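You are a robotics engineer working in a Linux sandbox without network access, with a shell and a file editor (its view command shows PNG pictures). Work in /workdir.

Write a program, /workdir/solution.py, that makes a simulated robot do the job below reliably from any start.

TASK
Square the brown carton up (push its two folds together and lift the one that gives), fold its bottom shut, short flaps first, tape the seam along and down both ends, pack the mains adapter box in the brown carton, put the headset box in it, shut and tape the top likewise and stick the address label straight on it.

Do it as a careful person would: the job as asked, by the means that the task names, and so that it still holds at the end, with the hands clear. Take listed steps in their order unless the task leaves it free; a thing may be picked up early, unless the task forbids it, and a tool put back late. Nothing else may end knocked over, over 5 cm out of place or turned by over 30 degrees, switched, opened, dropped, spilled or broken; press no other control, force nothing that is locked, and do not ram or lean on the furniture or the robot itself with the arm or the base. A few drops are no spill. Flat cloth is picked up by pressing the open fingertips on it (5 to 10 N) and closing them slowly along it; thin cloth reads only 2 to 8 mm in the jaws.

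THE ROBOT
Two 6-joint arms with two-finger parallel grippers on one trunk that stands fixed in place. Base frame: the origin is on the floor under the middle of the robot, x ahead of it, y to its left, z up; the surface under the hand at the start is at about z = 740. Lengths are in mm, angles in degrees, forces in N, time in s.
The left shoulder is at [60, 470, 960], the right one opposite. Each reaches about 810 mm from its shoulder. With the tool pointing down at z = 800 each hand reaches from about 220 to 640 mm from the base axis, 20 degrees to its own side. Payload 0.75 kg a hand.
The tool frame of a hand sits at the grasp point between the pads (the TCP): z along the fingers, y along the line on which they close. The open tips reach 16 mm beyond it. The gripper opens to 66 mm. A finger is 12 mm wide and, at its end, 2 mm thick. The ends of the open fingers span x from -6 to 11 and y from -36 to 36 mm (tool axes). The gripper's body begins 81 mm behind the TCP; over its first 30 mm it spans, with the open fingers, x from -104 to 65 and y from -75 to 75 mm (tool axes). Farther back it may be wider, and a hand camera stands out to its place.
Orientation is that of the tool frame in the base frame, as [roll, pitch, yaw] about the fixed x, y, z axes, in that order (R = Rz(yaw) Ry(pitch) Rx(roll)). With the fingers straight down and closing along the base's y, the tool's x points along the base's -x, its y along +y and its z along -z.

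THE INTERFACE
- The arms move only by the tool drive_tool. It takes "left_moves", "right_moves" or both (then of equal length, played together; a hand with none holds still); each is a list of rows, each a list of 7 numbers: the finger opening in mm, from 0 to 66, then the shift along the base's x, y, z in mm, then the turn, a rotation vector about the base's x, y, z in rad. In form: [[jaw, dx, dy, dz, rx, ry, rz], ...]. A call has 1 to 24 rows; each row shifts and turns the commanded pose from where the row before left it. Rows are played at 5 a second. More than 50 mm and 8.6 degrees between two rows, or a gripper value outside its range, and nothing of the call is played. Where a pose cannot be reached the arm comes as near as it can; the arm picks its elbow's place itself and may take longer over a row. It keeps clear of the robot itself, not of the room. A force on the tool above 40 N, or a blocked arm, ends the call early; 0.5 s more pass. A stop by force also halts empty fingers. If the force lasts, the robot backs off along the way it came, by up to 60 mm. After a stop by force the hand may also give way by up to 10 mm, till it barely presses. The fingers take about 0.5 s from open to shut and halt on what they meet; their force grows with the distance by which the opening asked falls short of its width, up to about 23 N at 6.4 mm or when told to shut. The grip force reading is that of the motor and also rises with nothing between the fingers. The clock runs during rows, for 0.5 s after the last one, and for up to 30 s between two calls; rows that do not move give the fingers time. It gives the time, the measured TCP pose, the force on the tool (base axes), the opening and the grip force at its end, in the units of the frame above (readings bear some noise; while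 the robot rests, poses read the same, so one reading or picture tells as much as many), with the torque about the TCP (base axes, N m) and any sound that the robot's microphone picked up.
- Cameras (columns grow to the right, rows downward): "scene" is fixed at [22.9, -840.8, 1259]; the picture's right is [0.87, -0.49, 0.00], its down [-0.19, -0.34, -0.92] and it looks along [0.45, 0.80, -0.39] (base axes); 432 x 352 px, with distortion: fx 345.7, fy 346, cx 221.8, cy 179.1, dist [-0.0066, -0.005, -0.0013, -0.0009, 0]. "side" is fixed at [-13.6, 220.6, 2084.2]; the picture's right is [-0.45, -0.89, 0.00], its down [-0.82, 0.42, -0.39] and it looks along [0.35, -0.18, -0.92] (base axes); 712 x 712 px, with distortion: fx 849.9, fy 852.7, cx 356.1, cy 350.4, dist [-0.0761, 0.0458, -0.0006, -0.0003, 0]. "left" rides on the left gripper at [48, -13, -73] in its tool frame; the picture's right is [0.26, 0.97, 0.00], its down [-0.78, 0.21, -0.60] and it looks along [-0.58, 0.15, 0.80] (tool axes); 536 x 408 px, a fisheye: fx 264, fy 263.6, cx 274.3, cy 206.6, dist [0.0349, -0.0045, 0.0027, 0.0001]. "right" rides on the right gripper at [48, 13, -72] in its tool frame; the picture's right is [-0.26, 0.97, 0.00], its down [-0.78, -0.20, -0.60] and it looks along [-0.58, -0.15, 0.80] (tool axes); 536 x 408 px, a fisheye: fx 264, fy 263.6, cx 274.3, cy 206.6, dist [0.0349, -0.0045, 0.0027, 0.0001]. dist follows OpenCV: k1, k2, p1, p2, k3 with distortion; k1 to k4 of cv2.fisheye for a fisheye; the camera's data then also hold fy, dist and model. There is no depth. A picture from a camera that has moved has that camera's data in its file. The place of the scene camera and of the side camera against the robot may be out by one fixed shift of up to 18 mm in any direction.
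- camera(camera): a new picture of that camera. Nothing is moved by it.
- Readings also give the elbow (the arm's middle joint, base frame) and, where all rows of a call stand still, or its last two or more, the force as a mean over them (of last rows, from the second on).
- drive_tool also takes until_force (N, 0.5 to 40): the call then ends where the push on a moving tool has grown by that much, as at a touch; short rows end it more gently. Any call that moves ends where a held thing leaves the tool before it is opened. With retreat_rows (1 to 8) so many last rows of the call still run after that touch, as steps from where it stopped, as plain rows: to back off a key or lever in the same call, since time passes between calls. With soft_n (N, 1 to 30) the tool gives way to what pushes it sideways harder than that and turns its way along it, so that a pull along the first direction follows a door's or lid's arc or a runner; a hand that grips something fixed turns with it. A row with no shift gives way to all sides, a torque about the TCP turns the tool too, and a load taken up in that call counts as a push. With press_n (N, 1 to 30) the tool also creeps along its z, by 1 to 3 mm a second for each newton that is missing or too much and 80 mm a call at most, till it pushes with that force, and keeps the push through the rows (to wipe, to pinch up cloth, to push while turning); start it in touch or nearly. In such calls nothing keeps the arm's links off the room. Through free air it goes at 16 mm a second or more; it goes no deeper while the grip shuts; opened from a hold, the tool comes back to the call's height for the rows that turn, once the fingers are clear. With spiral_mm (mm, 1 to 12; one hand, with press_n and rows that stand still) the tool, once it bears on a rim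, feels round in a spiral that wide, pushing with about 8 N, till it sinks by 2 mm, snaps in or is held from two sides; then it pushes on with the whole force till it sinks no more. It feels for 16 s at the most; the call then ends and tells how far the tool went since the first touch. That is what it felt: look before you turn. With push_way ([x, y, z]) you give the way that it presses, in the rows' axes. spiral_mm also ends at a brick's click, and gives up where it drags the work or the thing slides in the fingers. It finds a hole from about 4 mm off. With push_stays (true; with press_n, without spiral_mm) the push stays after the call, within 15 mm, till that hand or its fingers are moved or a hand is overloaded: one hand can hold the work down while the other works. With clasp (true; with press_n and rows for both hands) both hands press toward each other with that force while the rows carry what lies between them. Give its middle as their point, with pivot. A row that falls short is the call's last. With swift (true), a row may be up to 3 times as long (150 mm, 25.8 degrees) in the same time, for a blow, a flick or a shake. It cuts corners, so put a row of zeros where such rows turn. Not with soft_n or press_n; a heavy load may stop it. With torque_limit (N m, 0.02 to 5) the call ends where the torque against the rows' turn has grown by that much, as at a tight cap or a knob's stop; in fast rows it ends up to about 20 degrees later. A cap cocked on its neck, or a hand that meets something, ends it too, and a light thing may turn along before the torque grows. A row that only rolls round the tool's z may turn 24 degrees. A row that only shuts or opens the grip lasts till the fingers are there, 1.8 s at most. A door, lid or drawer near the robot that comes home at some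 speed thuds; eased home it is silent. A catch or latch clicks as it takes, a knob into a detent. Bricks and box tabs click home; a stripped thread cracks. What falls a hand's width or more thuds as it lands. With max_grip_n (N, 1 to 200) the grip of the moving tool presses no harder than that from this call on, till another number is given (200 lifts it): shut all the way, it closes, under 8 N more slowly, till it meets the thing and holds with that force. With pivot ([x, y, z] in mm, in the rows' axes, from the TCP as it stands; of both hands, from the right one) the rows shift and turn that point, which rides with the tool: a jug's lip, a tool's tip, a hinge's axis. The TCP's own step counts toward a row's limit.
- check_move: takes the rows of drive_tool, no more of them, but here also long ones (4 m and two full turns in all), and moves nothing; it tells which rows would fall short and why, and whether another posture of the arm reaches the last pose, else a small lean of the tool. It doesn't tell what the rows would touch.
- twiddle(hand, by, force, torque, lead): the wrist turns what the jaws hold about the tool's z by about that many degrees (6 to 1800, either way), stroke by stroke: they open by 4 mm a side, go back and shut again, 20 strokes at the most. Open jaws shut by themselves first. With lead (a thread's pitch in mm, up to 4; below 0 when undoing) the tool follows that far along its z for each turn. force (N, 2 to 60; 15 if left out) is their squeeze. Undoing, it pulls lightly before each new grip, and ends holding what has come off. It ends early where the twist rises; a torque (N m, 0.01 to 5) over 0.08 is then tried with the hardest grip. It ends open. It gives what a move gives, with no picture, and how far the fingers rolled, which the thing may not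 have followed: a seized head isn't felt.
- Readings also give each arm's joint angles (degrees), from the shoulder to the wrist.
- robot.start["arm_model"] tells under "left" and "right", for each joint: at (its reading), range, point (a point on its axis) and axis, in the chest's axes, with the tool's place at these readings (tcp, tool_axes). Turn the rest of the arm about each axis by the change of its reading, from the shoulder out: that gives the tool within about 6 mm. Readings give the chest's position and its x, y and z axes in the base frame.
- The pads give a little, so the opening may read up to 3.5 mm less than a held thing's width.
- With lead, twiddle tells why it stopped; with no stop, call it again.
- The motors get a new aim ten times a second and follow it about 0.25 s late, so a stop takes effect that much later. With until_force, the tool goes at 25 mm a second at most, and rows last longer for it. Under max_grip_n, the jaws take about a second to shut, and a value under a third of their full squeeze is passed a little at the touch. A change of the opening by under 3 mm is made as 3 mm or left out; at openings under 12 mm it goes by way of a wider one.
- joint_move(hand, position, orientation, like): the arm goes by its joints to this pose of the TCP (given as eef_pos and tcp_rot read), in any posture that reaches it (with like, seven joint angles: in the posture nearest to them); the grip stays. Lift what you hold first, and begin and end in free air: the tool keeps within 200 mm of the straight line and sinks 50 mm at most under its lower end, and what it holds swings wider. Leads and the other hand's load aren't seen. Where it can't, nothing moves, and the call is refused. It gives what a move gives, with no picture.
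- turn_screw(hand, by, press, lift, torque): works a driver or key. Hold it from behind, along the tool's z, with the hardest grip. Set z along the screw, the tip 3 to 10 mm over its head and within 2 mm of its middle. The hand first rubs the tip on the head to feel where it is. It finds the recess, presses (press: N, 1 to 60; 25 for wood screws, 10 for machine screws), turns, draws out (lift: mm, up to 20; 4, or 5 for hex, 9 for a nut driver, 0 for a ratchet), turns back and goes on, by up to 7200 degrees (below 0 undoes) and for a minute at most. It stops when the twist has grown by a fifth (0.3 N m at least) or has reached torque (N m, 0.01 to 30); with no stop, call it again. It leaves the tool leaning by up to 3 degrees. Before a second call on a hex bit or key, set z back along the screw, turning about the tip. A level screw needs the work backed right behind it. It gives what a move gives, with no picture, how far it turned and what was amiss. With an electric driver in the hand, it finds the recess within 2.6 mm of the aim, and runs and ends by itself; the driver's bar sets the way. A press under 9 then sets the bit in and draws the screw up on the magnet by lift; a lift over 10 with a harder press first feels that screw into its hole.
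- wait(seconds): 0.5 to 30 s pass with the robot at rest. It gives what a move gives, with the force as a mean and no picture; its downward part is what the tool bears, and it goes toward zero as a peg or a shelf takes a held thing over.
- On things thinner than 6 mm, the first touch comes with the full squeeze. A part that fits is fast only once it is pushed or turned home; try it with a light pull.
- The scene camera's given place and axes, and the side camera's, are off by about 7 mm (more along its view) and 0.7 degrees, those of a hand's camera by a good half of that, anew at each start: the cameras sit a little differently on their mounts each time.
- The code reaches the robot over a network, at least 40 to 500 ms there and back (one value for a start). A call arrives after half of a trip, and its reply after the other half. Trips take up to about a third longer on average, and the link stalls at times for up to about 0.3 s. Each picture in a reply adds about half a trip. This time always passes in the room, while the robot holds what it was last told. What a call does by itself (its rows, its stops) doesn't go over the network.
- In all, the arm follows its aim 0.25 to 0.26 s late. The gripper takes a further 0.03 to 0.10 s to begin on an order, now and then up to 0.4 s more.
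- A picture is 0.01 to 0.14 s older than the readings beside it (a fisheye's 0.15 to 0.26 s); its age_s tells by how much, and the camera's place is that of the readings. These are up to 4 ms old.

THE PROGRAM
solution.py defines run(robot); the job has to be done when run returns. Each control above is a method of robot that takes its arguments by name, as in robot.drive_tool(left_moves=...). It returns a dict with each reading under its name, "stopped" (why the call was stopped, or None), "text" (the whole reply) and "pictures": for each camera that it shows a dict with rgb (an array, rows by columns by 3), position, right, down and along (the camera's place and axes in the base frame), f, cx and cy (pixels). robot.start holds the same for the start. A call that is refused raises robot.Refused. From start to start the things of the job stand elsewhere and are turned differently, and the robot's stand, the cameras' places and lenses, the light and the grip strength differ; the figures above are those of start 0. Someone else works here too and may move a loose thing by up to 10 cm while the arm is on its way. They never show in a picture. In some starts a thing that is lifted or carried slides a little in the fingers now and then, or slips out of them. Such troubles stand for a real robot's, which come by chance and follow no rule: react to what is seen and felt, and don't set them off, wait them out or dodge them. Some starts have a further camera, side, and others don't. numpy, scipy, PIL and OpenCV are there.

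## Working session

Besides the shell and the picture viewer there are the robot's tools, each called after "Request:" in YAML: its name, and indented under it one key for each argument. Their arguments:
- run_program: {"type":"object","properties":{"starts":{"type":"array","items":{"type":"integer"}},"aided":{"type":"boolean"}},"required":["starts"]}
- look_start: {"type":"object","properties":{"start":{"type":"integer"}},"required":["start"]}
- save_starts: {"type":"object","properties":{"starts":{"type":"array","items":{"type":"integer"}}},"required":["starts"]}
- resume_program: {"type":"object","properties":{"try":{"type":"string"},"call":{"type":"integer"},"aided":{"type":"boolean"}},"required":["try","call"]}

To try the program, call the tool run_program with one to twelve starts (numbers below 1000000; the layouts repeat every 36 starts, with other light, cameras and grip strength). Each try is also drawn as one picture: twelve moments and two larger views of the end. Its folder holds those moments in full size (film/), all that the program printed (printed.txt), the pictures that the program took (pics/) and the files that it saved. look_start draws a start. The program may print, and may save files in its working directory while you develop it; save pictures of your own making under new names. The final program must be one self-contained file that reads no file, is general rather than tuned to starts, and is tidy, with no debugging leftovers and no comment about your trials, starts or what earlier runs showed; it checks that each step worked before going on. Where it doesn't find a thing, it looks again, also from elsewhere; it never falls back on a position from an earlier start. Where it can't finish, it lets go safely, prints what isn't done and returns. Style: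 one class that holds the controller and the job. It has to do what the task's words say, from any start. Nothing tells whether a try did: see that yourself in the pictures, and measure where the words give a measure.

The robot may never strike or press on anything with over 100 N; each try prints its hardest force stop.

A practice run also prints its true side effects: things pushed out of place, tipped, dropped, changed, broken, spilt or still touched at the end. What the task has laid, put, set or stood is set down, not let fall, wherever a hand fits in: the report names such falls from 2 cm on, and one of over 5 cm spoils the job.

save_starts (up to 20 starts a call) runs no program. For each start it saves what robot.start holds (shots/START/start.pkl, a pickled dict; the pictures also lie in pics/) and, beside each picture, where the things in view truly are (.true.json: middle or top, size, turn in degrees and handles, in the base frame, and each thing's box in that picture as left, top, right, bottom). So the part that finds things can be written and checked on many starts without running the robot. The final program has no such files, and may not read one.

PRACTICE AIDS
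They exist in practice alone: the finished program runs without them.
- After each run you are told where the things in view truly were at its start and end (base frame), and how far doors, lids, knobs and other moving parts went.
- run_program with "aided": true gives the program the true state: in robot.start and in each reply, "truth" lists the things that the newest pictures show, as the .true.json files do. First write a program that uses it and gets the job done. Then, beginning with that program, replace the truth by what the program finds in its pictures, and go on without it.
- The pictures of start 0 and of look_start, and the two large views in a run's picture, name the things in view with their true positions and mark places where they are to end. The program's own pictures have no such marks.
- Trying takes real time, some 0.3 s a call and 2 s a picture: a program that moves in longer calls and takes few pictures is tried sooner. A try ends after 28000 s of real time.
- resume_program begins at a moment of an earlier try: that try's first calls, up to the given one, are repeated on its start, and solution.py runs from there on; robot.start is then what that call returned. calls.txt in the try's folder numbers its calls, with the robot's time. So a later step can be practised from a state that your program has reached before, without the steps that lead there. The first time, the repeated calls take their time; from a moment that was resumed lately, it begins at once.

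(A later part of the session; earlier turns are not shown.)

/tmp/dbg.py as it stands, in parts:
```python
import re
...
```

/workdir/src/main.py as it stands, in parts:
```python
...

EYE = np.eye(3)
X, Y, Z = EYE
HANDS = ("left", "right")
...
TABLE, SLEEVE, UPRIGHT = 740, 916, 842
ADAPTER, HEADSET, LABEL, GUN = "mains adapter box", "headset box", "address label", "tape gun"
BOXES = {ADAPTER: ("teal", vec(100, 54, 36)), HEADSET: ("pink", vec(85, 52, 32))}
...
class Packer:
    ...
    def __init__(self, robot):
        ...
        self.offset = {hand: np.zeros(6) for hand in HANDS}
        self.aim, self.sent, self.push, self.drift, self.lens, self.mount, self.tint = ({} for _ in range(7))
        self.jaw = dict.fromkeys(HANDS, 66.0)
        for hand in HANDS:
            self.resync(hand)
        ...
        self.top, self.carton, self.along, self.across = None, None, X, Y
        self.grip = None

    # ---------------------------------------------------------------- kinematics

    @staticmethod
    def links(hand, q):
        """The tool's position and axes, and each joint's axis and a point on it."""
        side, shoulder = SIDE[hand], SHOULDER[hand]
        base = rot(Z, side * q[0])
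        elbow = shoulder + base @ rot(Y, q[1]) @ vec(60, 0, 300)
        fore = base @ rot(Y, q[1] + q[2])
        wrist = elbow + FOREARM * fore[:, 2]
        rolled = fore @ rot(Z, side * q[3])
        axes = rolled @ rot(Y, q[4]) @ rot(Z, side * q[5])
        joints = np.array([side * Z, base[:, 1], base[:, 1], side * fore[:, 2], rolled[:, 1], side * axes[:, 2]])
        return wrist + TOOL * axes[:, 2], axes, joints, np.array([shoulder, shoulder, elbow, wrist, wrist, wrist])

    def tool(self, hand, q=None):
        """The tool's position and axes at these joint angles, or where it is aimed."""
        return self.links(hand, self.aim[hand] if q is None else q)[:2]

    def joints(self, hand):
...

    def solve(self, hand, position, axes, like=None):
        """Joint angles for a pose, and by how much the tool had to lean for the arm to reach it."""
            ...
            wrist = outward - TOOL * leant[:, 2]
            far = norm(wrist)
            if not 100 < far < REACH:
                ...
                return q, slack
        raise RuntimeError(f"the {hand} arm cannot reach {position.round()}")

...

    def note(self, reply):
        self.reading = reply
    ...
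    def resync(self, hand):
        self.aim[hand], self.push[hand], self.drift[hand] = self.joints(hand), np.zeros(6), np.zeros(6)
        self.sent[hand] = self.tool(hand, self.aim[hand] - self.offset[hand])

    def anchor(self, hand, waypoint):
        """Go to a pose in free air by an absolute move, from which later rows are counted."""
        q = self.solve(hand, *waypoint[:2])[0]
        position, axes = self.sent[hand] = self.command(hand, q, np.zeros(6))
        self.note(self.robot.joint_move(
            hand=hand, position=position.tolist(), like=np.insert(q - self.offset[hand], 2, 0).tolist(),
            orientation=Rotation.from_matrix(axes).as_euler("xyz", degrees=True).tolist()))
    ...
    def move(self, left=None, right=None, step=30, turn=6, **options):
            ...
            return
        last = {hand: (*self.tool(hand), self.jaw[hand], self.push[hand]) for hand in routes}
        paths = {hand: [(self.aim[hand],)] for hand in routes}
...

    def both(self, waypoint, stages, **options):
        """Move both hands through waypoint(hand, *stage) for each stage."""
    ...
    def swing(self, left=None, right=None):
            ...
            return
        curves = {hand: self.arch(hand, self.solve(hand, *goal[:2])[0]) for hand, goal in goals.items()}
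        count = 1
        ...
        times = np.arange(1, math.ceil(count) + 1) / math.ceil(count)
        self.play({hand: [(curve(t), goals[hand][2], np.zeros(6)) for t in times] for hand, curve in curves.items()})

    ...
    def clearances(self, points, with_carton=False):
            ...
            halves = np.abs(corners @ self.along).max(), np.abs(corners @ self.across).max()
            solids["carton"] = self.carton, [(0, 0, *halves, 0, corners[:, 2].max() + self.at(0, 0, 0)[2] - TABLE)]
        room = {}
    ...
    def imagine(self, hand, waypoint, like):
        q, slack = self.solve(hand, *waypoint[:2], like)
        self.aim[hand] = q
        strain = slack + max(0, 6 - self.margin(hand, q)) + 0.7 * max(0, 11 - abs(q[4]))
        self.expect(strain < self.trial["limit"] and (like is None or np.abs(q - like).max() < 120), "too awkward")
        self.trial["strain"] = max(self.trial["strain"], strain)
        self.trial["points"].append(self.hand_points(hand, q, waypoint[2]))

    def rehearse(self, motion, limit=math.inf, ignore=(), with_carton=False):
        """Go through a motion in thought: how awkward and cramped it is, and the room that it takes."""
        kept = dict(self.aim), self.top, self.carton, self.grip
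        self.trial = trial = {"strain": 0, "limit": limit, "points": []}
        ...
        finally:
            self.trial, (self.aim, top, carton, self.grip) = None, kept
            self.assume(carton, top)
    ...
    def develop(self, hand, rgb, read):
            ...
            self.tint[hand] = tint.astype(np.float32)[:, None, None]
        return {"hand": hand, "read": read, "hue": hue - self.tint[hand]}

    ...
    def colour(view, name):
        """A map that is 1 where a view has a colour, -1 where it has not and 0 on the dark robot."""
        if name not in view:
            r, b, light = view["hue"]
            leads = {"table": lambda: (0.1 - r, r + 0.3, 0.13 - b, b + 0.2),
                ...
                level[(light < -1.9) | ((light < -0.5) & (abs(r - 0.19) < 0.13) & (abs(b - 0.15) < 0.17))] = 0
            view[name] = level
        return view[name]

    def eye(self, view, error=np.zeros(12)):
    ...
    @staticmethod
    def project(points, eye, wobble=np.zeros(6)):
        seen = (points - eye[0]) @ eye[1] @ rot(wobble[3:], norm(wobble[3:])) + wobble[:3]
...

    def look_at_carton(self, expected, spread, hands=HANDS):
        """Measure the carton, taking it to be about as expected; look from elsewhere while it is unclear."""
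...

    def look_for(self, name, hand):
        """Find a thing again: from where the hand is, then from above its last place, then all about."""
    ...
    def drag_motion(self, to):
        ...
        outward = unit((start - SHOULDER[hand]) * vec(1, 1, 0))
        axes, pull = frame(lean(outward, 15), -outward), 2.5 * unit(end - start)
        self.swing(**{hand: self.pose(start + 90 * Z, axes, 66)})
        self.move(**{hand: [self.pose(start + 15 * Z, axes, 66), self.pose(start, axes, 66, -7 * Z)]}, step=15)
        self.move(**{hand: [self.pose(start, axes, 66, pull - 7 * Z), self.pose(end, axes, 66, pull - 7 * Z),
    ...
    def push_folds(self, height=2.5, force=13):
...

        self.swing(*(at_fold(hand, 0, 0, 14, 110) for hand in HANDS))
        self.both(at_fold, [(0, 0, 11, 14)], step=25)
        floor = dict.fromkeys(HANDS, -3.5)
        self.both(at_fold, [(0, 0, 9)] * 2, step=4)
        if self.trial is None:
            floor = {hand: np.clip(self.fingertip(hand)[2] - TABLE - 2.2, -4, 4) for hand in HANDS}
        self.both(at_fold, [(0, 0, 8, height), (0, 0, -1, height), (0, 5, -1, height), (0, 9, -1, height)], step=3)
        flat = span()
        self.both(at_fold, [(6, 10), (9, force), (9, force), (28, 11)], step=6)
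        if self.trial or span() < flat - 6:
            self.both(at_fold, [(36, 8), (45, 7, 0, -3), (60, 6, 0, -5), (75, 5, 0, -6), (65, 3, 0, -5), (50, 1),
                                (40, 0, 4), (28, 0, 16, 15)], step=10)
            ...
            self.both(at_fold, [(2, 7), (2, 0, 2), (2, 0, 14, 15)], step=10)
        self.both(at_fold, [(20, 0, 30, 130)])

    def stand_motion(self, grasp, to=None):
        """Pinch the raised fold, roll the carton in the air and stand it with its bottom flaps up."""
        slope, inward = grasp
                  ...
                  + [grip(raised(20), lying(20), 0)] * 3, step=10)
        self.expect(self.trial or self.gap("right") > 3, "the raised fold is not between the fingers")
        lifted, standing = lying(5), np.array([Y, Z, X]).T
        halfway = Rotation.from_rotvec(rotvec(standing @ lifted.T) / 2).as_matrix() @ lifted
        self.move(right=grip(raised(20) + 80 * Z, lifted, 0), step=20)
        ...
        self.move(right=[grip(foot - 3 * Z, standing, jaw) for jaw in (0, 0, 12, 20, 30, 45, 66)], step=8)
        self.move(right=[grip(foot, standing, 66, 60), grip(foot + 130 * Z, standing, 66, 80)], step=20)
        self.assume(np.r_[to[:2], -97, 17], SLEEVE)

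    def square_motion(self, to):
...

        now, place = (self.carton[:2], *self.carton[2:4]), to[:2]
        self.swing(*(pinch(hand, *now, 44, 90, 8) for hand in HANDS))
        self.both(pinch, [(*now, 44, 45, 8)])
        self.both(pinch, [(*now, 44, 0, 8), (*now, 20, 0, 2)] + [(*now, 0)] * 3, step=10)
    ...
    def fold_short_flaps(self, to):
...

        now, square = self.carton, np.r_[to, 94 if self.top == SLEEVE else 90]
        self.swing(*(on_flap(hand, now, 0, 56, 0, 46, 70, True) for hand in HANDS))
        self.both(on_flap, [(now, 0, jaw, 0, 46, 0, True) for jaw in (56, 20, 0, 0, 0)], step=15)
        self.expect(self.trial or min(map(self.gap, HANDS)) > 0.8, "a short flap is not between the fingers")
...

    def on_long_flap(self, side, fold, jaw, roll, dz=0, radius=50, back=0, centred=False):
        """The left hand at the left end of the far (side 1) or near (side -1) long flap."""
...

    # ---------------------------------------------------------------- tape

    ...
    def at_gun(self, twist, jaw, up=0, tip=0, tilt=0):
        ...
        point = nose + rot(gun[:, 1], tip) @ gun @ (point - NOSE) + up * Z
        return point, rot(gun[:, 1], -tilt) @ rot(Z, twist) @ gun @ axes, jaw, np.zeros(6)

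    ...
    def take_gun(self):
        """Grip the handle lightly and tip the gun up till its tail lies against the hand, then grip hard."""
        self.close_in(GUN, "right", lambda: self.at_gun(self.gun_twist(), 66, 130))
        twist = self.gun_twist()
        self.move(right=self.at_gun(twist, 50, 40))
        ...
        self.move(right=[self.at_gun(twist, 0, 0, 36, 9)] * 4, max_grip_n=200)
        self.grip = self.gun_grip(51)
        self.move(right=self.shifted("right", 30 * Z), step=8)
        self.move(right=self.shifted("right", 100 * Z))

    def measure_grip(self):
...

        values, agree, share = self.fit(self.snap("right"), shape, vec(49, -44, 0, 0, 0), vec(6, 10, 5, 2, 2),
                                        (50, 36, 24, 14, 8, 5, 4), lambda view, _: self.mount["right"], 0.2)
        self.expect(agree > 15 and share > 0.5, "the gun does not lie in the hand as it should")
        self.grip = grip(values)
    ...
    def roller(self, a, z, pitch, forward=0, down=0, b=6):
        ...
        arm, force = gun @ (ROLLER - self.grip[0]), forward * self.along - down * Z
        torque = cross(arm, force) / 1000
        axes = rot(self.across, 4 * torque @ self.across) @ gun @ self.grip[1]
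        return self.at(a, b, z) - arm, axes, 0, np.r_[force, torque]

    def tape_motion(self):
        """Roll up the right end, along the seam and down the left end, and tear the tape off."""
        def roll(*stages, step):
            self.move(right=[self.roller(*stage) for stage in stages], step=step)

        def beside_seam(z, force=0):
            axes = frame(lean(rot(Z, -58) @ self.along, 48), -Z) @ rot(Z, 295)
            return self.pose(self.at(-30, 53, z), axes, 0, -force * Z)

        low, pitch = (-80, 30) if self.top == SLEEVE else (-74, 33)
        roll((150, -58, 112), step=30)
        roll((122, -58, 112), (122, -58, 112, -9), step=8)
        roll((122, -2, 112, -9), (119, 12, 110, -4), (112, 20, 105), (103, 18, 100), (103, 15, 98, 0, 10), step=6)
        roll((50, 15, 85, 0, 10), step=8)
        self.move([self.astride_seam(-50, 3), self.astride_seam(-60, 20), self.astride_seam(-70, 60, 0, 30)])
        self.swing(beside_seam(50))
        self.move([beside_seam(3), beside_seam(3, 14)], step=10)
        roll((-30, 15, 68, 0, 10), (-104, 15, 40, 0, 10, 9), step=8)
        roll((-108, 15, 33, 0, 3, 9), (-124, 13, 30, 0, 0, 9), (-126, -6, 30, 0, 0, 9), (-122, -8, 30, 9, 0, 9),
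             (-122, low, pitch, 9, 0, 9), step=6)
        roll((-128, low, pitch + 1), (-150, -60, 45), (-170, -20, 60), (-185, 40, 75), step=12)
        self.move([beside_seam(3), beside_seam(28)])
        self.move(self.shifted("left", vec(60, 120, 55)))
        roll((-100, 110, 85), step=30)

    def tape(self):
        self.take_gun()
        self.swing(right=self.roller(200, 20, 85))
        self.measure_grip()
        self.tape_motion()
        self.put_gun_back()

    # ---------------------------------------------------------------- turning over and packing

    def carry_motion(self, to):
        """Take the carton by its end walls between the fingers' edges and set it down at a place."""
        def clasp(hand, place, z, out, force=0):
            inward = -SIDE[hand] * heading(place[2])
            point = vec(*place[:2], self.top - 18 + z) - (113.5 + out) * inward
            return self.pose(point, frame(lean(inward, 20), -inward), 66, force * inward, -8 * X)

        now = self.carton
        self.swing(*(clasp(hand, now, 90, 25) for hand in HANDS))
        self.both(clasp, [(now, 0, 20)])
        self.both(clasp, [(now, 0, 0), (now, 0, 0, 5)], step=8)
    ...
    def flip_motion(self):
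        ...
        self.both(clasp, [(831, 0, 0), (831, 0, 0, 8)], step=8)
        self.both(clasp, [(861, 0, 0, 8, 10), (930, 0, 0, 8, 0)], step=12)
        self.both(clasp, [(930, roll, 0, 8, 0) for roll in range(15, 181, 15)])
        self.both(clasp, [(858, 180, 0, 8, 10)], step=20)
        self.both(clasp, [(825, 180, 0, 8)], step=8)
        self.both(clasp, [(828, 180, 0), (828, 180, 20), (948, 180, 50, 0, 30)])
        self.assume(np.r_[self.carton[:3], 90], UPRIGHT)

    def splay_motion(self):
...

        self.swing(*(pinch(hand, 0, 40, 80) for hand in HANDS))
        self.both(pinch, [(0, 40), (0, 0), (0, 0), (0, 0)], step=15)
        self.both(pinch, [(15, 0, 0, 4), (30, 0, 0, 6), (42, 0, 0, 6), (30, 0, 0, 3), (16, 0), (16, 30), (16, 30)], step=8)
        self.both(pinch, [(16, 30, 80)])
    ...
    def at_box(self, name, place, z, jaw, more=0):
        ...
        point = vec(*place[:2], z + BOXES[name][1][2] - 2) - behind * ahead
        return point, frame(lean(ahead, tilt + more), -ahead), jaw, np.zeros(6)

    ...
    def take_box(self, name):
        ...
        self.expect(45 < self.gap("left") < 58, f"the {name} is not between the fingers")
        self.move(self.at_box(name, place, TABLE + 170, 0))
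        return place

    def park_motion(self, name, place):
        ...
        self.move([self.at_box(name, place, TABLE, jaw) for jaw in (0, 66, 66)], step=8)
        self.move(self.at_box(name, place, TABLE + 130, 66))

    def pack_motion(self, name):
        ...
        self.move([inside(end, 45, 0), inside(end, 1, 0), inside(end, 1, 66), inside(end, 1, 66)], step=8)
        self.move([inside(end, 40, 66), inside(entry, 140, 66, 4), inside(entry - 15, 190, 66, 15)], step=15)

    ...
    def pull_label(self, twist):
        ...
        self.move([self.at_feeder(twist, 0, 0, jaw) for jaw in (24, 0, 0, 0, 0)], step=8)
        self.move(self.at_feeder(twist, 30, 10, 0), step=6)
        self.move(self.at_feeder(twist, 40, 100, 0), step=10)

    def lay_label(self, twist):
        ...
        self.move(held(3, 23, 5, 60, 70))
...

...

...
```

```bash
cd /workdir; cat > /tmp/ed1.py <<'EOF'
import re
p='/workdir/src/main.py'; s=open(p).read()
def rep(a,b,n=1):
    global s
    assert s.count(a)==n,(s.count(a),a); s=s.replace(a,b)
def between(a,b,new):
    global s
    i=s.index(a); j=s.index(b,i); s=s[:i]+new+s[j:]
rep('''EYE = np.eye(3)
''','''EYE, NOUGHT = np.eye(3), np.zeros(3)
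''')
rep('''        self.aim, self.sent, self.push, self.drift, self.lens, self.mount, self.tint = ({} for _ in range(7))
        self.jaw = dict.fromkeys(HANDS, 66.0)
''','''        self.goal, self.aim, self.sent, self.push, self.drift, self.lens, self.mount, self.tint = ({} for _ in range(8))
        self.jaw, self.held = dict.fromkeys(HANDS, 66.0), dict.fromkeys(HANDS)
''')
rep('''        self.grip = None

    # ---------------------------------------------------------------- kinematics''','''        self.grip, self.gun_home = None, None

    # ---------------------------------------------------------------- kinematics''')
between('    def solve(','            far = norm(wrist)','''    def solve(self, hand, point, axes, part, like=None):
        """Joint angles that bring a part of the tool to a point, and by how much the tool had to lean for it."""
        side, outward, lever = SIDE[hand], point - SHOULDER[hand], part + TOOL * Z
        for slack in range(26):
            leant = rot(cross(axes @ lever, outward), slack) @ axes if slack else axes
            wrist = outward - leant @ lever
''')
rep('cannot reach {position.round()}','cannot reach {point.round()}')
between('    @staticmethod\n    def pose(','    def note(','''    @staticmethod
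    def pose(point, axes, jaw, force=NOUGHT, part=TIP):
        """A waypoint that brings a part of the tool to a point and pushes there with a force."""
        return point, axes, part, jaw, force

    def shifted(self, hand, shift, jaw=None):
        point, axes, part, opening, _ = self.goal[hand]
        return point + shift, axes, part, opening if jaw is None else jaw, NOUGHT

    def lag(self, hand):
        """The way from where the hand's working part is to where it is aimed."""
        if self.trial is not None:
            return NOUGHT
        position, axes = self.tool(hand, self.joints(hand))
        return self.goal[hand][0] - position - axes @ self.goal[hand][2]

''')
rep('''        self.sent[hand] = self.tool(hand, self.aim[hand] - self.offset[hand])
''','''        self.sent[hand] = self.tool(hand, self.aim[hand] - self.offset[hand])
        self.goal[hand] = self.pose(*self.tool(hand), self.jaw[hand], part=NOUGHT)
''')
rep('''        q = self.solve(hand, *waypoint[:2])[0]
        position, axes = self.sent[hand] = self.command(hand, q, np.zeros(6))
''','''        position, axes = self.sent[hand] = self.command(hand, self.solve(hand, *waypoint[:3])[0], np.zeros(6))
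        self.goal[hand], read = waypoint, self.aim[hand] - self.offset[hand]
''')
rep('like=np.insert(q - self.offset[hand], 2, 0).tolist()','like=np.insert(read, 2, 0).tolist()')
between('        last = {hand: (*self.tool(hand)','    def both(','''        last = {hand: self.goal[hand] for hand in routes}
        paths = {hand: [(self.aim[hand],)] for hand in routes}
        for goals in zip(*routes.values()):
            legs = {hand: (last[hand], goal, rotvec(goal[1] @ last[hand][1].T)) for hand, goal in zip(routes, goals)}
            count = math.ceil(max(max(norm(b[0] - b[1] @ b[2] - a[0] + a[1] @ a[2]) / step, norm(b[4] - a[4]) / 2.5,
                                      math.degrees(norm(spin)) / turn, 1) for a, b, spin in legs.values()) - 1e-6)
            for hand, (a, b, spin) in legs.items():
                for t in np.arange(1, count + 1) / count:
                    point, part, force = (a[i] + t * (b[i] - a[i]) for i in (0, 2, 4))
                    axes = rot(spin, t * math.degrees(norm(spin))) @ a[1]
                    q = self.solve(hand, point, axes, part, paths[hand][-1][0])[0]
                    self.expect(np.abs(q - paths[hand][-1][0]).max() < 60, f"the {hand} wrist would whirl round")
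                    paths[hand].append((q, b[3], np.r_[force, cross(axes @ part, force) / 1000]))
                last[hand] = b
        self.goal.update(last)
        self.play({hand: path[1:] for hand, path in paths.items()}, **options)

''')
rep('self.solve(hand, *goal[:2])[0]','self.solve(hand, *goal[:3])[0]')
rep('''        self.play({hand: [(curve(t), goals[hand][2], np''','''        self.goal.update(goals)
        self.play({hand: [(curve(t), goals[hand][3], np''')
rep('''        q, slack = self.solve(hand, *waypoint[:2], like)
        self.aim[hand] = q
''','''        q, slack = self.solve(hand, *waypoint[:3], like)
        self.aim[hand], self.goal[hand] = q, waypoint
''')
rep('self.hand_points(hand, q, waypoint[2])','self.hand_points(hand, q, waypoint[3])')
rep('kept = dict(self.aim), self.top, self.carton, self.grip','kept = dict(self.aim), dict(self.goal), dict(self.held), self.top, self.carton, self.grip')
rep('(self.aim, top, carton, self.grip) = None, kept','(self.aim, self.goal, self.held, top, carton, self.grip) = None, kept')
rep('''return point, rot(gun[:, 1], -tilt) @ rot(Z, twist) @ gun @ axes, jaw, np.zeros(6)''','''return self.pose(point, rot(gun[:, 1], -tilt) @ rot(Z, twist) @ gun @ axes, jaw, part=NOUGHT)''')
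rep('''        torque = cross(arm, force) / 1000
        axes = rot(self.across, 4 * torque @ self.across) @ gun @ self.grip[1]
        return self.at(a, b, z) - arm, axes, 0, np.r_[force, torque]
''','''        axes = rot(self.across, cross(arm, force) @ self.across / 250) @ gun @ self.grip[1]
        return self.pose(self.at(a, b, z), axes, 0, force, axes.T @ arm)
''')
rep('''        return point, frame(lean(ahead, tilt + more), -ahead), jaw, np.zeros(6)''','''        return self.pose(point, frame(lean(ahead, tilt + more), -ahead), jaw, part=NOUGHT)''')
rep('''        if name not in view:
            r, b, light''','''        if view["colour"] != name:
            r, b, light''')
rep('''            view[name] = level
        return view[name]
''','''            view.update(colour=name, level=level)
        return view["level"]
''')
rep('''"hue": hue - self.tint[hand]}''','''"hue": hue - self.tint[hand], "colour": None}''')
rep('''    def project(points, eye, wobble=np.zeros(6)):''','''    def project(points, eye, wobble=np.zeros(6)):''')
open(p,'w').write(s)
EOF
python3 /tmp/ed1.py && sed -i 's/s.solve(hand,\*w\[:2\],like)/s.solve(hand,*w[:3],like)/; s/s.hand_points(hand,q,w\[2\])/s.hand_points(hand,q,w[3])/' tools/mock.py && timeout 500 python3 tools/mock.py 0 12 17 31 9 28
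```

```text
0 6s bo360,-95,-48 pa345,-70,-82 to375,-95,-48,0 op-80,80,30,20 !3{'address label': 14} st375,-60 park ['m']
12 5s bo357,-95,-48 !4 pa357,-40,-90 to372,-95,-48,0 op-80,80,30,20 st372,-90 park ['m']
17 4s bo355,-95,-48 pa355,-40,-90 to355,-95,-48,0 op-40,40,30,20 st355,-60 park ['m']
31 7s bo443,-95,-52 !12 pa443,-10,-106 !9 to443,-95,-52,0 !6 op0,80,30,20 !4 st458,-60 !11 park ['m', 'h']
9 8s bo405,-95,-52 !9 pa405,-10,-106 !7{'address label': 13} to405,-95,-48,0 !4 op-80,80,30,20 st420,-60 !6 park ['m', 'h']
28 7s bo401,-95,-48 !9 pa401,-10,-106 !5 to401,-95,-48,0 !4 op-40,40,30,20 st431,-60 !3 park ['m', 'h']
```

```bash
cd /workdir; cat > /tmp/edlib.py <<'EOF'
p='/workdir/src/main.py'; s=open(p).read()
def rep(a,b,n=1):
    global s
    assert s.count(a)==n,(s.count(a),a); s=s.replace(a,b)
def between(a,b,new):
    global s
    i=s.index(a); j=s.index(b,i) if b else len(s); s=s[:i]+new+s[j:]
def save(): open(p,'w').write(s); compile(s,p,'exec')
EOF
cp /tmp/edlib.py tools/edlib.py; cat > /tmp/ed2.py <<'EOF'
import sys; sys.path.insert(0,'/workdir/tools')
from edlib import *
rep('''ADAPTER, HEADSET, LABEL, GUN = "mains adapter box", "headset box", "address label", "tape gun"''',
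'''CARTON, ADAPTER, HEADSET, LABEL, GUN = "carton", "mains adapter box", "headset box", "address label", "tape gun"''')
rep('solids["carton"]','solids[CARTON]')
rep('''        self.grip, self.gun_home = None, None
''','''        self.grip = None
''')
between('    def look_at_carton(','    def look_for(','''    def fit_carton(self, views, skew=2, long=2, short=2):
        """Fit the carton, given the doubt about its skew and flaps; search widely if that fits badly."""
        spread, reaches = vec(20, 20, 8, skew, long, short, long, short), (36, 24, 14, 8, 5, 4, 4)
        fits, guess = [self.fit(views, self.carton_shape, self.carton, spread, reaches)], self.carton
        if fits[0][2] < 0.85:
            sweeps = [np.pad(grid(*[range(-100, 101, 25)] * 2, (-20, 0, 20)), ((0, 0), (0, 5)))]
            sweeps += [np.outer(range(-90, 91, 15), np.eye(8)[i]) for i in range(3, 8) if spread[i] > 5]
            for steps in 2 * sweeps:
                guess = max((option for option in guess + steps if option[3] > -5 and -50 < min(option[4:])
                             and max(option[3:]) < 100), default=guess,
                            key=lambda option: self.coverage(views, self.carton_shape(option)) - 5 * norm(option - self.carton))
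            fits.append(self.fit(views, self.carton_shape, guess, spread, reaches))
        return max(fits, key=lambda fit: fit[1] * fit[2] ** 2)

    def look_at_carton(self, hands=HANDS, **doubt):
        """Measure the carton, and look from elsewhere as long as it is unclear."""
        target, views = self.at(0, 0, -20 if self.top else 30), []
        for change in (0, 30, -25):
            self.swing(**self.viewpoints(hands, target, 370, 42, change))
            views += self.snap(*hands)
            if len(views) > 1:
                carton, agree, share = self.fit_carton(views, **doubt)
                if agree > 80 and share > 0.7:
                    self.assume(carton, self.top)
                    return views
        raise RuntimeError("the carton does not look as it should")

    def glance(self, hands=HANDS, **doubt):
        """Make sure, from where the hands hover, that the carton is still there."""
        if self.trial is None:
            carton, agree, share = self.fit_carton(self.snap(*hands), **doubt)
            self.expect(agree > 30 and share > 0.6 and norm(carton[:2] - self.carton[:2]) < 30, "the carton has moved")
            self.assume(carton, self.top)

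''')
# drag
rep('''        axes, pull = frame(lean(outward, 15), -outward), 2.5 * unit(end - start)
        self.swing(**{hand: self.pose(start + 90 * Z, axes, 66)})
''','''        axes, pull = frame(lean(outward, 15), -outward), 4 * unit(end - start)
        self.swing(**{hand: self.pose(start + 90 * Z, axes, 66)})
''')
rep('''        self.swing(*(at_fold(hand, 0, 0, 14, 110) for hand in HANDS))
        self.both(at_fold, [(0, 0, 11, 14)], step=25)
''','''        self.swing(*(at_fold(hand, 0, 0, 14, 110) for hand in HANDS))
        self.glance()
        self.both(at_fold, [(0, 0, 11, 14)], step=25)
''')
rep('''            floor = {hand: np.clip(self.fingertip(hand)[2] - TABLE - 2.2, -4, 4) for hand in HANDS}
''','''            floor = {hand: self.fingertip(hand)[2] - TABLE - 2.2 for hand in HANDS}
            self.expect(max(floor.values()) < 7, "a hand cannot get down to the table")
''')
rep('''        if self.trial or span() < flat - 6:
''','''        parted = self.trial or span() < flat - 6
        if parted:
''')
rep('''        self.both(at_fold, [(20, 0, 30, 130)])
''','''        self.both(at_fold, [(20, 0, 30, 130)])
        if parted:
            self.assume(np.r_[self.at(-8, 0, 0)[:2], self.carton[2], 26], None)
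''')
rep('''        self.expect(self.trial or self.gap("right") > 3, "the raised fold is not between the fingers")
''','''        self.expect(self.trial or self.gap("right") > 3, "the raised fold is not between the fingers")
        self.held["right"] = CARTON
''')
rep('''        self.move(right=[grip(foot, standing, 66, 60), grip(foot + 130 * Z, standing, 66, 80)], step=20)
        self.assume(np.r_[to[:2], -97, 17], SLEEVE)
''','''        self.held["right"] = None
        self.assume(np.r_[to[:2], -97, 17], SLEEVE)
        self.move(right=[grip(foot, standing, 66, 60), grip(foot + 130 * Z, standing, 66, 80)], step=20)
''')
rep('''        now, place = (self.carton[:2], *self.carton[2:4]), to[:2]
        self.swing(*(pinch(hand, *now, 44, 90, 8) for hand in HANDS))
''','''        self.swing(*(pinch(hand, self.carton[:2], *self.carton[2:4], 44, 90, 8) for hand in HANDS))
        self.glance(skew=5)
        now, place = (self.carton[:2], *self.carton[2:4]), to[:2]
''')
rep('''        now, square = self.carton, np.r_[to, 94 if self.top == SLEEVE else 90]
        self.swing(*(on_flap(hand, now, 0, 56, 0, 46, 70, True) for hand in HANDS))
''','''        self.swing(*(on_flap(hand, self.carton, 0, 56, 0, 46, 70, True) for hand in HANDS))
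        self.glance()
        now, square = self.carton, np.r_[to, 94 if self.top == SLEEVE else 90]
''')
between('    def on_long_flap(','    # ---------------------------------------------------------------- tape','''    def on_long_flap(self, side, fold, jaw, roll, down=0, back=0, centred=False):
        """The left hand at the left end of the far (side 1) or near (side -1) long flap."""
        inward = -side * self.across
        point = self.at(-84, side * 75, 3) + (55 * sin(fold) - 2 * cos(fold)) * inward + (55 * cos(fold) + 2 * sin(fold)) * Z
        axes = rot(cross(Z, inward), roll) @ frame(lean(self.along, 42 if self.top == SLEEVE else 28), -self.along)
        return self.pose(point, axes, jaw, -down * Z, TIP + side * Y * (2 if centred else max(jaw, 4) / 2) + back * Z)

    def fold_long_flaps(self):
        """The right hand keeps the short flaps down, then the far flap, while the left folds the long ones.
        The left hand ends astride the seam and holds them all shut."""
        def over_short_flaps(z, jaw, a, back=0):
            axes = rot(Z, -4) @ rot(self.along, 16) @ frame(lean(-self.along, 28), -self.across)
            return self.pose(self.at(-a, 4, z), axes, jaw, part=TIP + Y * (jaw / 2 + 1) + back * Z)

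        def over_far_flap(z, force=0):
            return self.pose(self.at(25, 42, z), frame(lean(-self.along, 35), self.along), 0, -force * Z)

        def push(side, *stages, step=8):
            self.move([self.on_long_flap(side, *stage) for stage in stages], step=step)

        def pinch(side, jaw, back=0):
            fold = self.carton[5 + side]
            return self.on_long_flap(side, fold, jaw, max(fold, 0), 0, back, True)

        def take(side):
            self.swing(pinch(side, 36, 70))
            self.glance(["left"], long=4)
            self.move([pinch(side, 36, 50)] + [pinch(side, jaw) for jaw in (36, 0, 0, 0)], step=15)
            self.expect(self.trial or self.gap("left") > 0.8, "a long flap is not between the fingers")
            return [(fold, 0, fold, down) for fold, down in ((14, 1), (28, 2.5), (42, 4.5)) if fold > min(self.carton[5 + side], 41)]

        home = (52, 0, 50, 5), (62, 0, 54, 5), (68, 18, 38, 5), (75, 32, 20, 5.5), (84, 36, 6, 7), (92, 36, 0, 9)
        near, far = self.carton[4:8:2]
        if max(near, far) < 25:
            first = take(1)
            self.swing(right=over_short_flaps(110, 64, 52))
            self.move(right=over_short_flaps(45, 64, 60))
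            self.move(right=[over_short_flaps(z, 64, a) for z, a in ((25, 56), (8, 50), (-8, 44), (-20, 32))], step=8)
            push(1, *first)
            self.move(right=[over_short_flaps(0, 50, 42, 10), over_short_flaps(5, 50, 42, 90)], step=15)
            self.move(right=over_short_flaps(30, 50, -60, 120))
            push(1, *home)
        elif far < 42:
            push(1, *take(1), *home)
        self.swing(right=over_far_flap(110))
        self.move(right=over_far_flap(45))
        self.move(right=[over_far_flap(4), over_far_flap(2, 12)], step=8)
        self.assume(np.r_[self.carton[:5], 90, 90, 90], self.top)
        if far < 42:
            push(1, (85, 36, 0), (60, 36, 0, 0, 80), step=25)
        if near < 42:
            push(-1, *take(-1), *home, (72, 40, 0, 2))
            self.move(self.astride_seam(-48, 22, 2, 46), step=10)
        else:
            self.swing(self.astride_seam(-75, 110))
            self.move([self.astride_seam(-48, 60), self.astride_seam(-48, 30)], step=15)
        self.move([self.astride_seam(-46, 4, 8, 56), self.astride_seam(-50, 0, 18, 56)], step=8)
        self.assume(np.r_[self.carton[:3], np.full(5, 90)], self.top)
        self.move(right=self.shifted("right", 30 * Z))
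        self.move(right=self.shifted("right", 60 * self.along - 60 * self.across + 20 * Z))

    def astride_seam(self, a, z, force=0, jaw=66, b=0):
        return self.pose(self.at(a, b, z), frame(lean(self.along, 45), -self.along), jaw, -force * Z)

''')
rep('''        self.close_in(GUN, "right", lambda: self.at_gun(self.gun_twist(), 66, 130))
''','''        home = self.things[GUN]
        self.close_in(GUN, "right", lambda: self.at_gun(self.gun_twist(), 66, 130))
''')
rep('''        self.grip = self.gun_grip(51)
        self.move(right=self.shifted("right", 30 * Z), step=8)
        self.move(right=self.shifted("right", 100 * Z))
''','''        self.grip, self.held["right"] = self.gun_grip(51), GUN
        self.move(right=self.shifted("right", 30 * Z), step=8)
        self.move(right=self.shifted("right", 100 * Z))
        if norm(home[:2] - self.things[GUN][:2]) < 30:
            self.things[GUN] = home
''')
rep('vec(49, -44, 0, 0, 0), vec(6, 10, 5, 2, 2),','vec(49, -46, 8, 0, 0), vec(6, 10, 5, 1, 0.7),')
rep('agree > 15 and share > 0.5, "the gun does','agree > 15 and share > 0.35, "the gun does')
rep('''        self.grip = None
        self.move(right=[self.at_gun(twist, jaw) for jaw in (0, 50, 50, 50)])''','''        self.grip = self.held["right"] = None
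        self.move(right=[self.at_gun(twist, jaw) for jaw in (0, 50, 50, 50)])''')
between('    def tape_motion(','    # ---------------------------------------------------------------- turning','''    def tape_motion(self):
        """Roll up the right end, along the seam and down the left end, feeling for each, and tear the tape off."""
        miss = np.zeros(2)

        def roll(*stages, step):
            self.move(right=[self.roller(a + miss[0], z + miss[1], *rest) for a, z, *rest in stages], step=step)

        def feel(axis, *stages):
            for repeat in range(3):
                roll(*(stages[-1:] * 2 if repeat else stages), step=8)
                lag = self.lag("right") @ (self.along, Z)[axis]
                miss[axis] -= np.clip(lag, -10, 10)
                if abs(lag) < 5:
                    return
            raise RuntimeError("the roller does not meet the carton")

        def beside_seam(z, force=0):
            axes = frame(lean(rot(Z, -58) @ self.along, 48), -Z) @ rot(Z, 295)
            return self.pose(self.at(-30, 53, z), axes, 0, -force * Z)

        low, pitch = (-80, 30) if self.top == SLEEVE else (-74, 33)
        roll((150, -58, 112), step=30)
        feel(0, (125, -58, 112), (125, -58, 112, -10))
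        roll((124, -2, 112, -10), (124, 12, 110, -3), (124, 30, 105), (103, 30, 100), step=6)
        feel(1, (103, 16, 98), (103, 15, 98, 0, 10))
        feel(1, (50, 15, 85, 0, 10))
        self.move([self.astride_seam(-50, 3, 0, 56), self.astride_seam(-60, 20), self.astride_seam(-70, 60, b=30)])
        self.swing(beside_seam(50))
        self.move([beside_seam(3), beside_seam(3, 15)], step=10)
        miss[0] = min(miss[0], 0)
        feel(1, (-30, 15, 68, 0, 10), (-85, 15, 47, 0, 10, 8))
        roll((-106, 15, 40, 0, 10, 9), (-110, 15, 35, 0, 3, 9), (-138, 16, 30, 0, 0, 9), (-138, -8, 30, 0, 0, 9), step=6)
        feel(0, (-125, -8, 30, 0, 0, 9), (-125, -8, 30, 10, 0, 9))
        roll((-124, low, pitch, 10, 0, 9), step=6)
        roll((-130, low, pitch + 1), (-150, -60, 45), (-170, -20, 60), (-185, 40, 75), step=12)
        self.move([beside_seam(3), beside_seam(28)])
        self.move(self.shifted("left", vec(60, 120, 55)))
        roll((-100, 110, 85), step=30)

''')
rep('''        now = self.carton
        self.swing(*(clasp(hand, now, 90, 25) for hand in HANDS))
''','''        self.swing(*(clasp(hand, self.carton, 90, 25) for hand in HANDS))
        self.glance()
        now = self.carton
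''')
rep('''        self.both(clasp, [(861, 0, 0, 8, 10), (930, 0, 0, 8, 0)], step=12)
''','''        self.held = dict.fromkeys(HANDS, CARTON)
        self.both(clasp, [(861, 0, 0, 8, 10), (930, 0, 0, 8, 0)], step=12)
''')
rep('''        self.both(clasp, [(828, 180, 0), (828, 180, 20), (948, 180, 50, 0, 30)])
''','''        self.held = dict.fromkeys(HANDS)
        self.both(clasp, [(828, 180, 0), (828, 180, 20), (948, 180, 50, 0, 30)])
''')
rep('''        self.swing(*(pinch(hand, 0, 40, 80) for hand in HANDS))
''','''        self.swing(*(pinch(hand, 0, 40, 80) for hand in HANDS))
        self.glance()
''')
rep('''        self.move(self.at_box(name, place, TABLE + 170, 0))
        return place
''','''        self.held["left"] = name
        self.move(self.at_box(name, place, TABLE + 170, 0))
''')
rep('''        self.move(self.at_box(name, place, TABLE + 130, 66))
''','''        self.held["left"] = None
        self.move(self.at_box(name, place, TABLE + 130, 66))
''')
rep('''        self.move([inside(end, 40, 66), inside(entry''','''        self.held["left"] = None
        self.move([inside(end, 40, 66), inside(entry''')
rep('''        self.move(self.at_feeder(twist, 30, 10, 0), step=6)
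''','''        self.held["left"] = LABEL
        self.move(self.at_feeder(twist, 30, 10, 0), step=6)
''')
rep('''        self.move(held(3, 23, 5, 60, 70))
''','''        self.held["left"] = None
        self.move(held(3, 23, 5, 60, 70))
''')
between('    # ---------------------------------------------------------------- the job',None,'''    # ---------------------------------------------------------------- where to do what

    def settle_on(self, name, options, motion, best, scale, ignore):
        self.plan[name], room = self.choose(options, motion, lambda option: norm((option - best) / scale), ignore=ignore)
        return room

    def places(self, ys, *yaws):
        return grid(max(self.edge + 115, 340) + np.arange(0, 130, 15), ys, *yaws)

    def plan_opening(self, ignore=()):
        """Choose how far to slide the flat carton before opening it, and how to take it up then."""
        def motion(option):
            if option[:2].any():
                self.drag_motion(self.carton[:2] + option[:2])
            self.push_folds()
            self.stand_motion(option[2:])

        options = [option for option in grid(range(-120, 121, 40), range(-160, 281, 40), (30, 42), (20, 5, 35))
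                   if self.carton[0] + option[0] > self.edge + 90 or not option[:2].any()]
        return self.settle_on("opening", options, motion, vec(0, 0, 30, 20), vec(12, 12, 8, 10), ignore)

    def plan_standing(self, shift, ignore=()):
        def motion(place):
            self.assume(np.r_[self.carton[:2] + shift, self.carton[2], 26], None)
            self.stand_motion(self.plan["opening"][2:], place)
            self.square_motion(self.plan["bottom"])

        return self.settle_on("standing", self.places(range(-180, 31, 30)), motion, self.plan["bottom"][:2] + (15, 30), 40, ignore)

    def make_plan(self):
        """Choose where each part of the job is done. Gives the room that it all takes."""
        def closing(place):
            self.fold_short_flaps(place)
            self.fold_long_flaps()
            self.grip = self.gun_grip(49, -46, 8)
            self.swing(right=self.roller(200, 20, 85))
            self.tape_motion()
            self.grip = None

        def bottom(place):
            self.assume(np.r_[place[:2], place[2] - 4, 74], SLEEVE)
            closing(place)

        def packing(place):
            self.assume(np.r_[self.plan["bottom"], np.full(5, 90)], SLEEVE)
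            self.carry_motion(place)
            self.flip_motion()
            self.splay_motion()
            for name in BOXES:
                self.pack_motion(name)

        def top(place):
            self.assume(np.r_[self.plan["packing"], 90, -15, 0, -15, 0], UPRIGHT)
            closing(place)
            self.lay_label(0)

        closings = self.places(range(-220, 31, 25), range(-52, -35, 4))
        packings = self.places(range(-160, 81, 30), range(-106, -57, 8))
        return np.vstack([self.settle_on("bottom", closings, bottom, vec(370, -95, -48), vec(25, 25, 3), BOXES),
                          self.settle_on("packing", packings, packing, vec(370, -40, -82), vec(30, 40, 8), BOXES),
                          self.settle_on("top", closings, top, vec(370, -95, -48), vec(25, 25, 3), BOXES),
                          self.plan_opening(BOXES), self.plan_standing(self.plan["opening"][:2], BOXES)])

    # ---------------------------------------------------------------- the job

    def park(self, name, room):
        """Put a box on a bare part of the table that the job does not need."""
        low = room[room[:, 2] < TABLE + 60, :2]
        spots = [spot for spot in self.free[(self.free % 30 == 0).all(1) & (self.free[:, 1] > -100)]
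                 if np.hypot(*(low - spot).T).min() > 75
                 and all(gap > 75 for other, gap in self.clearances(vec(*spot, TABLE)[None]).items() if other != name)]
        held = self.box_place(name)
        place = self.choose([np.r_[spot, yaw] for spot in spots for yaw in (-90, -45, 0, 45)],
                            lambda place: self.park_motion(name, place),
                            lambda place: norm((place - vec(380, 300, held[2])) / 60), ignore=[name])[0]
        if self.held["left"] != name:
            self.take_box(name)
        self.things[name] = place
        self.park_motion(name, place)

    def clear_the_way(self):
        for name, hand in ((ADAPTER, "left"), (HEADSET, "left"), (LABEL, "left"), (GUN, "right")):
            if name not in self.things:
                self.look_for(name, hand)
        room = self.make_plan()
        for name in sorted(BOXES, key=lambda name: name != self.held["left"]):
            if self.clearances(room)[name] < 12 or self.held["left"] == name:
                self.park(name, room)

    def open_carton(self):
        self.look_at_carton(skew=8, long=0.1, short=0.1)
        for height, force in ((2.5, 13), (1, 17), (4, 20)):
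            if self.carton[3] > 14:
                return
            for _ in range(3):
                self.plan_opening()
                if not self.plan["opening"][:2].any():
                    break
                self.drag_motion(self.carton[:2] + self.plan["opening"][:2])
                self.look_at_carton(long=0.1, short=0.1)
            self.push_folds(height, force)
            self.look_at_carton(skew=10, long=1, short=1)
        self.expect(self.carton[3] > 14, "the walls have not parted")

    def stand_carton(self):
        if self.top is None:
            self.plan_standing(np.zeros(2))
            self.swing(self.rest_pose("left"))
            self.stand_motion(self.plan["opening"][2:], self.plan["standing"])
        self.look_at_carton(skew=8)

    def square_carton(self):
        self.square_motion(self.plan["bottom"])
        self.look_at_carton(skew=10)
        self.expect(self.carton[3] > 60, "the carton does not stay open")

    def shut_short_flaps(self, place):
        self.fold_short_flaps(place)
        self.look_at_carton(skew=5, long=4, short=12)
        self.expect(min(self.carton[5::2]) > 40, "a short flap does not stay in")

    def tape_tint(self, views, points):
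        """How much more orange the carton is at each of some points than to both sides of it."""
        tints = []
        for view in views:
            orange = cv2.blur(view["hue"][0] - view["hue"][1], (3, 3))
            card = np.where(self.colour(view, "card") > 0.5, orange, np.nan).astype(np.float32)
            pixels = np.array([self.project(points + b * self.across, self.eye(view)) for b in (0, 45, -45)])
            seen = cv2.remap(card, pixels.astype(np.float32), None, cv2.INTER_NEAREST, borderValue=np.nan)
            tints.append(seen[0] - np.fmin(seen[1], seen[2]))
        return np.fmax.reduce(tints)

    def inspect_tape(self):
        """Look at both ends. Gives the tape's tint along the seam and down the left and right end."""
        self.swing(*(self.viewpoint(hand, self.at(80 * SIDE[hand], 0, -15), self.carton[2] + turn, 50, 330)
                     for hand, turn in zip(HANDS, (0, 150))))
        views = self.snap(*HANDS)
        carton, agree, share = self.fit_carton(views, long=6, short=0.1)
        self.expect(agree > 80 and share > 0.7, "the taped carton does not look as it should")
        self.assume(carton, self.top)
        seam = self.tape_tint(views, np.array([self.at(a, 0, 5) for a in range(-100, 101, 10)]))
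        return [seam] + [self.tape_tint([view], np.array([self.at(side * 113.5, 0, -z) for z in range(5, 86, 5)]))
                         for view, side in zip(views, (-1, 1))]

    def shut_and_tape(self):
        self.fold_long_flaps()
        self.look_at_carton(["right"], long=8, short=0.1)
        self.expect(min(self.carton[4::2]) > 72, "a long flap is not down")
        self.take_gun()
        self.swing(right=self.roller(200, 20, 85))
        self.measure_grip()
        self.tape_motion()
        self.put_gun_back()
        seam, *ends = self.inspect_tape()
        self.expect(min(self.carton[4::2]) > 72 and (seam > 0.2).sum() >= 19, "the tape does not cover the seam")
        self.expect(all((end[:8] > 0.2).sum() >= 7 for end in ends), "the tape does not run down both ends")

    def turn_over(self):
        if self.top == SLEEVE:
            self.carry_motion(self.plan["packing"])
            self.look_at_carton(short=0.1)
            self.flip_motion()
        self.look_at_carton()

    def open_mouth(self):
        self.splay_motion()
        self.look_at_carton(long=10)

    def is_packed(self, name):
        self.swing(self.viewpoint("left", self.at(0, 0, -60), self.carton[2], 10, 330))
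        middles = self.blobs(self.snap("left"), BOXES[name][0], TABLE + 40, 1000, 12000)
        return any((np.abs((middle - self.carton[:2]) @ rot(Z, self.carton[2])[:2, :2]) < (100, 65)).all() for middle in middles)

    def pack(self, name):
        self.swing(right=self.rest_pose("right"))
        if self.held["left"] != name:
            if self.is_packed(name):
                return
            self.take_box(name)
        self.pack_motion(name)
        self.expect(self.is_packed(name), f"the {name} is not in the carton")
        del self.things[name]
        self.look_at_carton(long=5)

    def label_twist(self):
        def motion(twist):
            self.pull_label(twist)
            self.lay_label(twist)

        return self.choose(range(-30, 31, 10), motion, lambda twist: abs(twist) / 5, ignore=[LABEL])[0]

    def stick_label(self):
        self.swing(right=self.rest_pose("right"))
        if self.held["left"] != LABEL:
            self.close_in(LABEL, "left", lambda: self.at_feeder(self.label_twist(), 70, 60, 66))
            self.pull_label(self.label_twist())
            self.snap("left")
        self.lay_label(self.label_twist())
        views = self.look_at_carton(long=1, short=0.1)
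        place = self.find(LABEL, views, np.r_[self.at(0, -30, 0)[:2], self.carton[2]], TABLE + UPRIGHT + 5 - LABEL_Z)
        self.expect(place is not None, "the label is not on the carton")

    def withdraw(self):
        """After trouble: set the carton down, let go of all but a part or the gun, and lift the hands clear."""
        bearers = [hand for hand in HANDS if self.held[hand] == CARTON]
        for _ in range(16):
            if not bearers or any(self.lag(hand)[2] < -8 or self.fingertip(hand)[2] < TABLE + 25 for hand in bearers):
                break
            self.move(**{hand: (self.goal[hand][0] - 12 * Z, *self.goal[hand][1:]) for hand in bearers})
        routes = {}
        for hand in HANDS:
            if self.held[hand] == CARTON or (self.held[hand] != LABEL and self.gap(hand) < 10):
                self.held[hand] = None
            jaw, back = 0 if self.held[hand] else min(66, self.gap(hand) + 25), -35 * self.tool(hand)[1][:, 2]
            rise = max(0, 1000 - self.fingertip(hand)[2] - back[2]) * Z
            routes[hand] = [self.shifted(hand, shift, jaw) for shift in (NOUGHT, NOUGHT, back, back + rise)]
        self.move(**routes, step=15)
        if self.held["right"] == GUN:
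            self.put_gun_back()
        self.grip = None

    def recover(self):
        self.withdraw()
        if self.plan and not self.held["left"]:
            self.look_at_carton(skew=10, long=15, short=15 if max(self.carton[4::2]) < 25 else 0.1)

    def finish(self):
        if self.held["left"] in BOXES:
            self.park(self.held["left"], np.vstack([part for _, part in self.carton_shape(self.carton)]))
        self.swing(*map(self.rest_pose, HANDS))

    def attempt(self, name, step):
        try:
            step()
            return True
        except (RuntimeError, self.robot.Refused) as trouble:
            print(f"Could not {name}: {trouble}.")
            return False

    def steps(self):
        return [("look over the table", self.survey),
                ("make room", self.clear_the_way),
                ("open the carton", self.open_carton),
                ("stand it up", self.stand_carton),
                ("square it", self.square_carton),
                ("fold the short bottom flaps", lambda: self.shut_short_flaps(self.plan["bottom"])),
                ("shut and tape the bottom", self.shut_and_tape),
                ("turn the carton over", self.turn_over),
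                ("spread its top flaps", self.open_mouth),
                (f"pack the {ADAPTER}", lambda: self.pack(ADAPTER)),
                (f"pack the {HEADSET}", lambda: self.pack(HEADSET)),
                ("fold the short top flaps", lambda: self.shut_short_flaps(self.plan["top"])),
                ("shut and tape the top", self.shut_and_tape),
                ("stick the label on", self.stick_label)]

    def run(self):
        """Do the steps in order; a step that fails is tried again after a new look."""
        steps, failures = self.steps(), 0
        while steps and failures < 4:
            if self.attempt(*steps[0]):
                steps, failures = steps[1:], 0
            else:
                failures += 1
                self.attempt("recover", self.recover)
        self.attempt("withdraw the hands", self.finish)
        print("Not done: " + "; ".join(name for name, _ in steps) + "." if steps else "The job is done.")


def run(robot):
    Packer(robot).run()
''')
save()
EOF
python3 /tmp/ed2.py && python3 - <<'EOF'
p='/workdir/tools/dbg.py'; s=open(p).read()
i=s.index('    def go(')
s=s[:i]+'''    adopt=False
    def err(s,carton):
        try: e=carton[:3]-s.true_carton()[0]; e[2]=wrap(e[2],180); return e
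        except KeyError: return None
    def glance(s,hands=HANDS,**k):
        if s.trial is not None: return
        was=s.carton; who=traceback.extract_stack()[-2].name
        try: super().glance(hands,**k); ok=''
        except RuntimeError:
            ok='REJECT'
            if s.adopt: raise
        finally: s.say('glance',who,s.lastcarton[0].round(),'err',s.err(s.lastcarton[0]),'was',s.err(was),s.lastcarton[1:],s.flaps())
        if not s.adopt and not(who=='take' and was[6]>80) and norm(was[:2]-s.carton[:2])<15: s.assume(was,s.top)
    def fit_carton(s,*a,**k): r=super().fit_carton(*a,**k); s.lastcarton=(r[0],r[1],round(r[2],2)); s.lastfit=s.lastcarton[1:]; return r
    def lag(s,hand):
        l=super().lag(hand)
        if s.trial is None: s.say('  lag',hand,vec(l@s.along,l@s.across,l[2]),'at',((s.goal[hand][0]-s.at(0,0,0))@rot(Z,s.carton[2])).round(),s.heard[-30:]); s.heard=''
        return l
    def is_packed(s,name): r=super().is_packed(name); t=s.T.get(name,{}); s.say('packed',name,r,((vec(*t['centre'])-s.at(0,0,0))@rot(Z,s.carton[2])).round() if t else '',t.get('yaw'),t.get('tilt')); return r
    def plan_opening(s,*a): r=super().plan_opening(*a); s.say('opening',s.plan['opening'],{k[:5]:round(v) for k,v in s.clearances(r).items() if v<25}); return r
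    def park_motion(s,n,p):
        if s.trial is None: s.say('park',n,p)
        super().park_motion(n,p)
    def attempt(s,name,step):
        try: step()
        except Exception as e:
            s.say('FAIL',name,repr(e),[(f.name,f.lineno) for f in traceback.extract_tb(e.__traceback__) if f.filename.endswith('main.py')],'call',s.calls); print('FAIL',name,repr(e)[:120]); s.shot('fail',('scene','side'))
            s.fails=getattr(s,'fails',0)+1
            if s.fails>=s.most or not isinstance(e,(RuntimeError,s.robot.Refused)): raise StopIteration
            return False
        names=[n for n,_ in Packer.steps(s)]
        if name in names: s.ck(str(names.index(name)))
        return True
    def steps(s): return super().steps()[s.span]
    def go(s,first=0,last=99,most=4):
        s.span=slice(first,last+1); s.most=most; s.fails=0
        try: s.run()
        except StopIteration: print('given up')
        import resource; s.say('end cpu %.0f'%time.process_time(),'MB',resource.getrusage(0).ru_maxrss//1000)
def hook(name):
    def f(s,*a,**k):
        r=getattr(Packer,name)(s,*a,**k); s.shot(name); return r
    setattr(Dbg,name,f)
for name in'drag_motion push_folds stand_motion fold_long_flaps take_gun tape_motion take_box pull_label'.split(): hook(name)
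'''
open(p,'w').write(s)
EOF
timeout 500 python3 tools/mock.py 0 12 17 31
```

```text
0 6s bo345,-95,-44 pa345,-70,-82 to375,-95,-48 mo-120,40,30,20 mo360,-60 park ['m']
12 5s bo357,-95,-44 !4 pa357,-40,-90 to372,-95,-48 mo-80,80,30,20 mo372,-90 park ['m']
17 4s bo370,-95,-48 !3 pa355,-40,-90 to355,-120,-48 mo-40,40,30,20 mo355,-60 park ['m']
31 7s bo443,-95,-52 !12 pa443,-10,-106 !9 to443,-95,-52 !6 mo0,80,30,20 !4 mo458,-60 !11 park ['m', 'h']
```

```bash
cd /workdir; sed -i 's/.7\*max(0,17-abs/.7*max(0,11-abs/' tools/mock.py; LOUD=1 timeout 500 python3 tools/mock.py 17 12 | cut -c1-170
```

```text
    ('fold_short_flaps', 933) left [ 63.  41.  30.   0. 107.  86.] slack 3 {}
    ('tape_motion', 1111) right [ 97.  53.  30. -69.  96.  17.] slack 3 {}
    ('stand_motion', 880) right [ 19.  -5. 158. 115.  47. -74.] slack 0 {'stand': 2}
17 5s bo370,-95,-48 !3 pa355,-40,-90 to355,-120,-48 mo-40,40,30,20 mo355,-60 park ['m']
12 5s bo357,-95,-44 !4 pa357,-40,-90 to372,-95,-48 mo-80,80,30,20 mo372,-90 park ['m']
```

```bash
cd /workdir; cat > solution.py <<'EOF'
import sys; sys.path.insert(0,'/workdir/tools')
from dbg import *
def run(robot):
    d=Dbg(robot,2000); d.go(most=3)
EOF
```

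```text
(no output)
```

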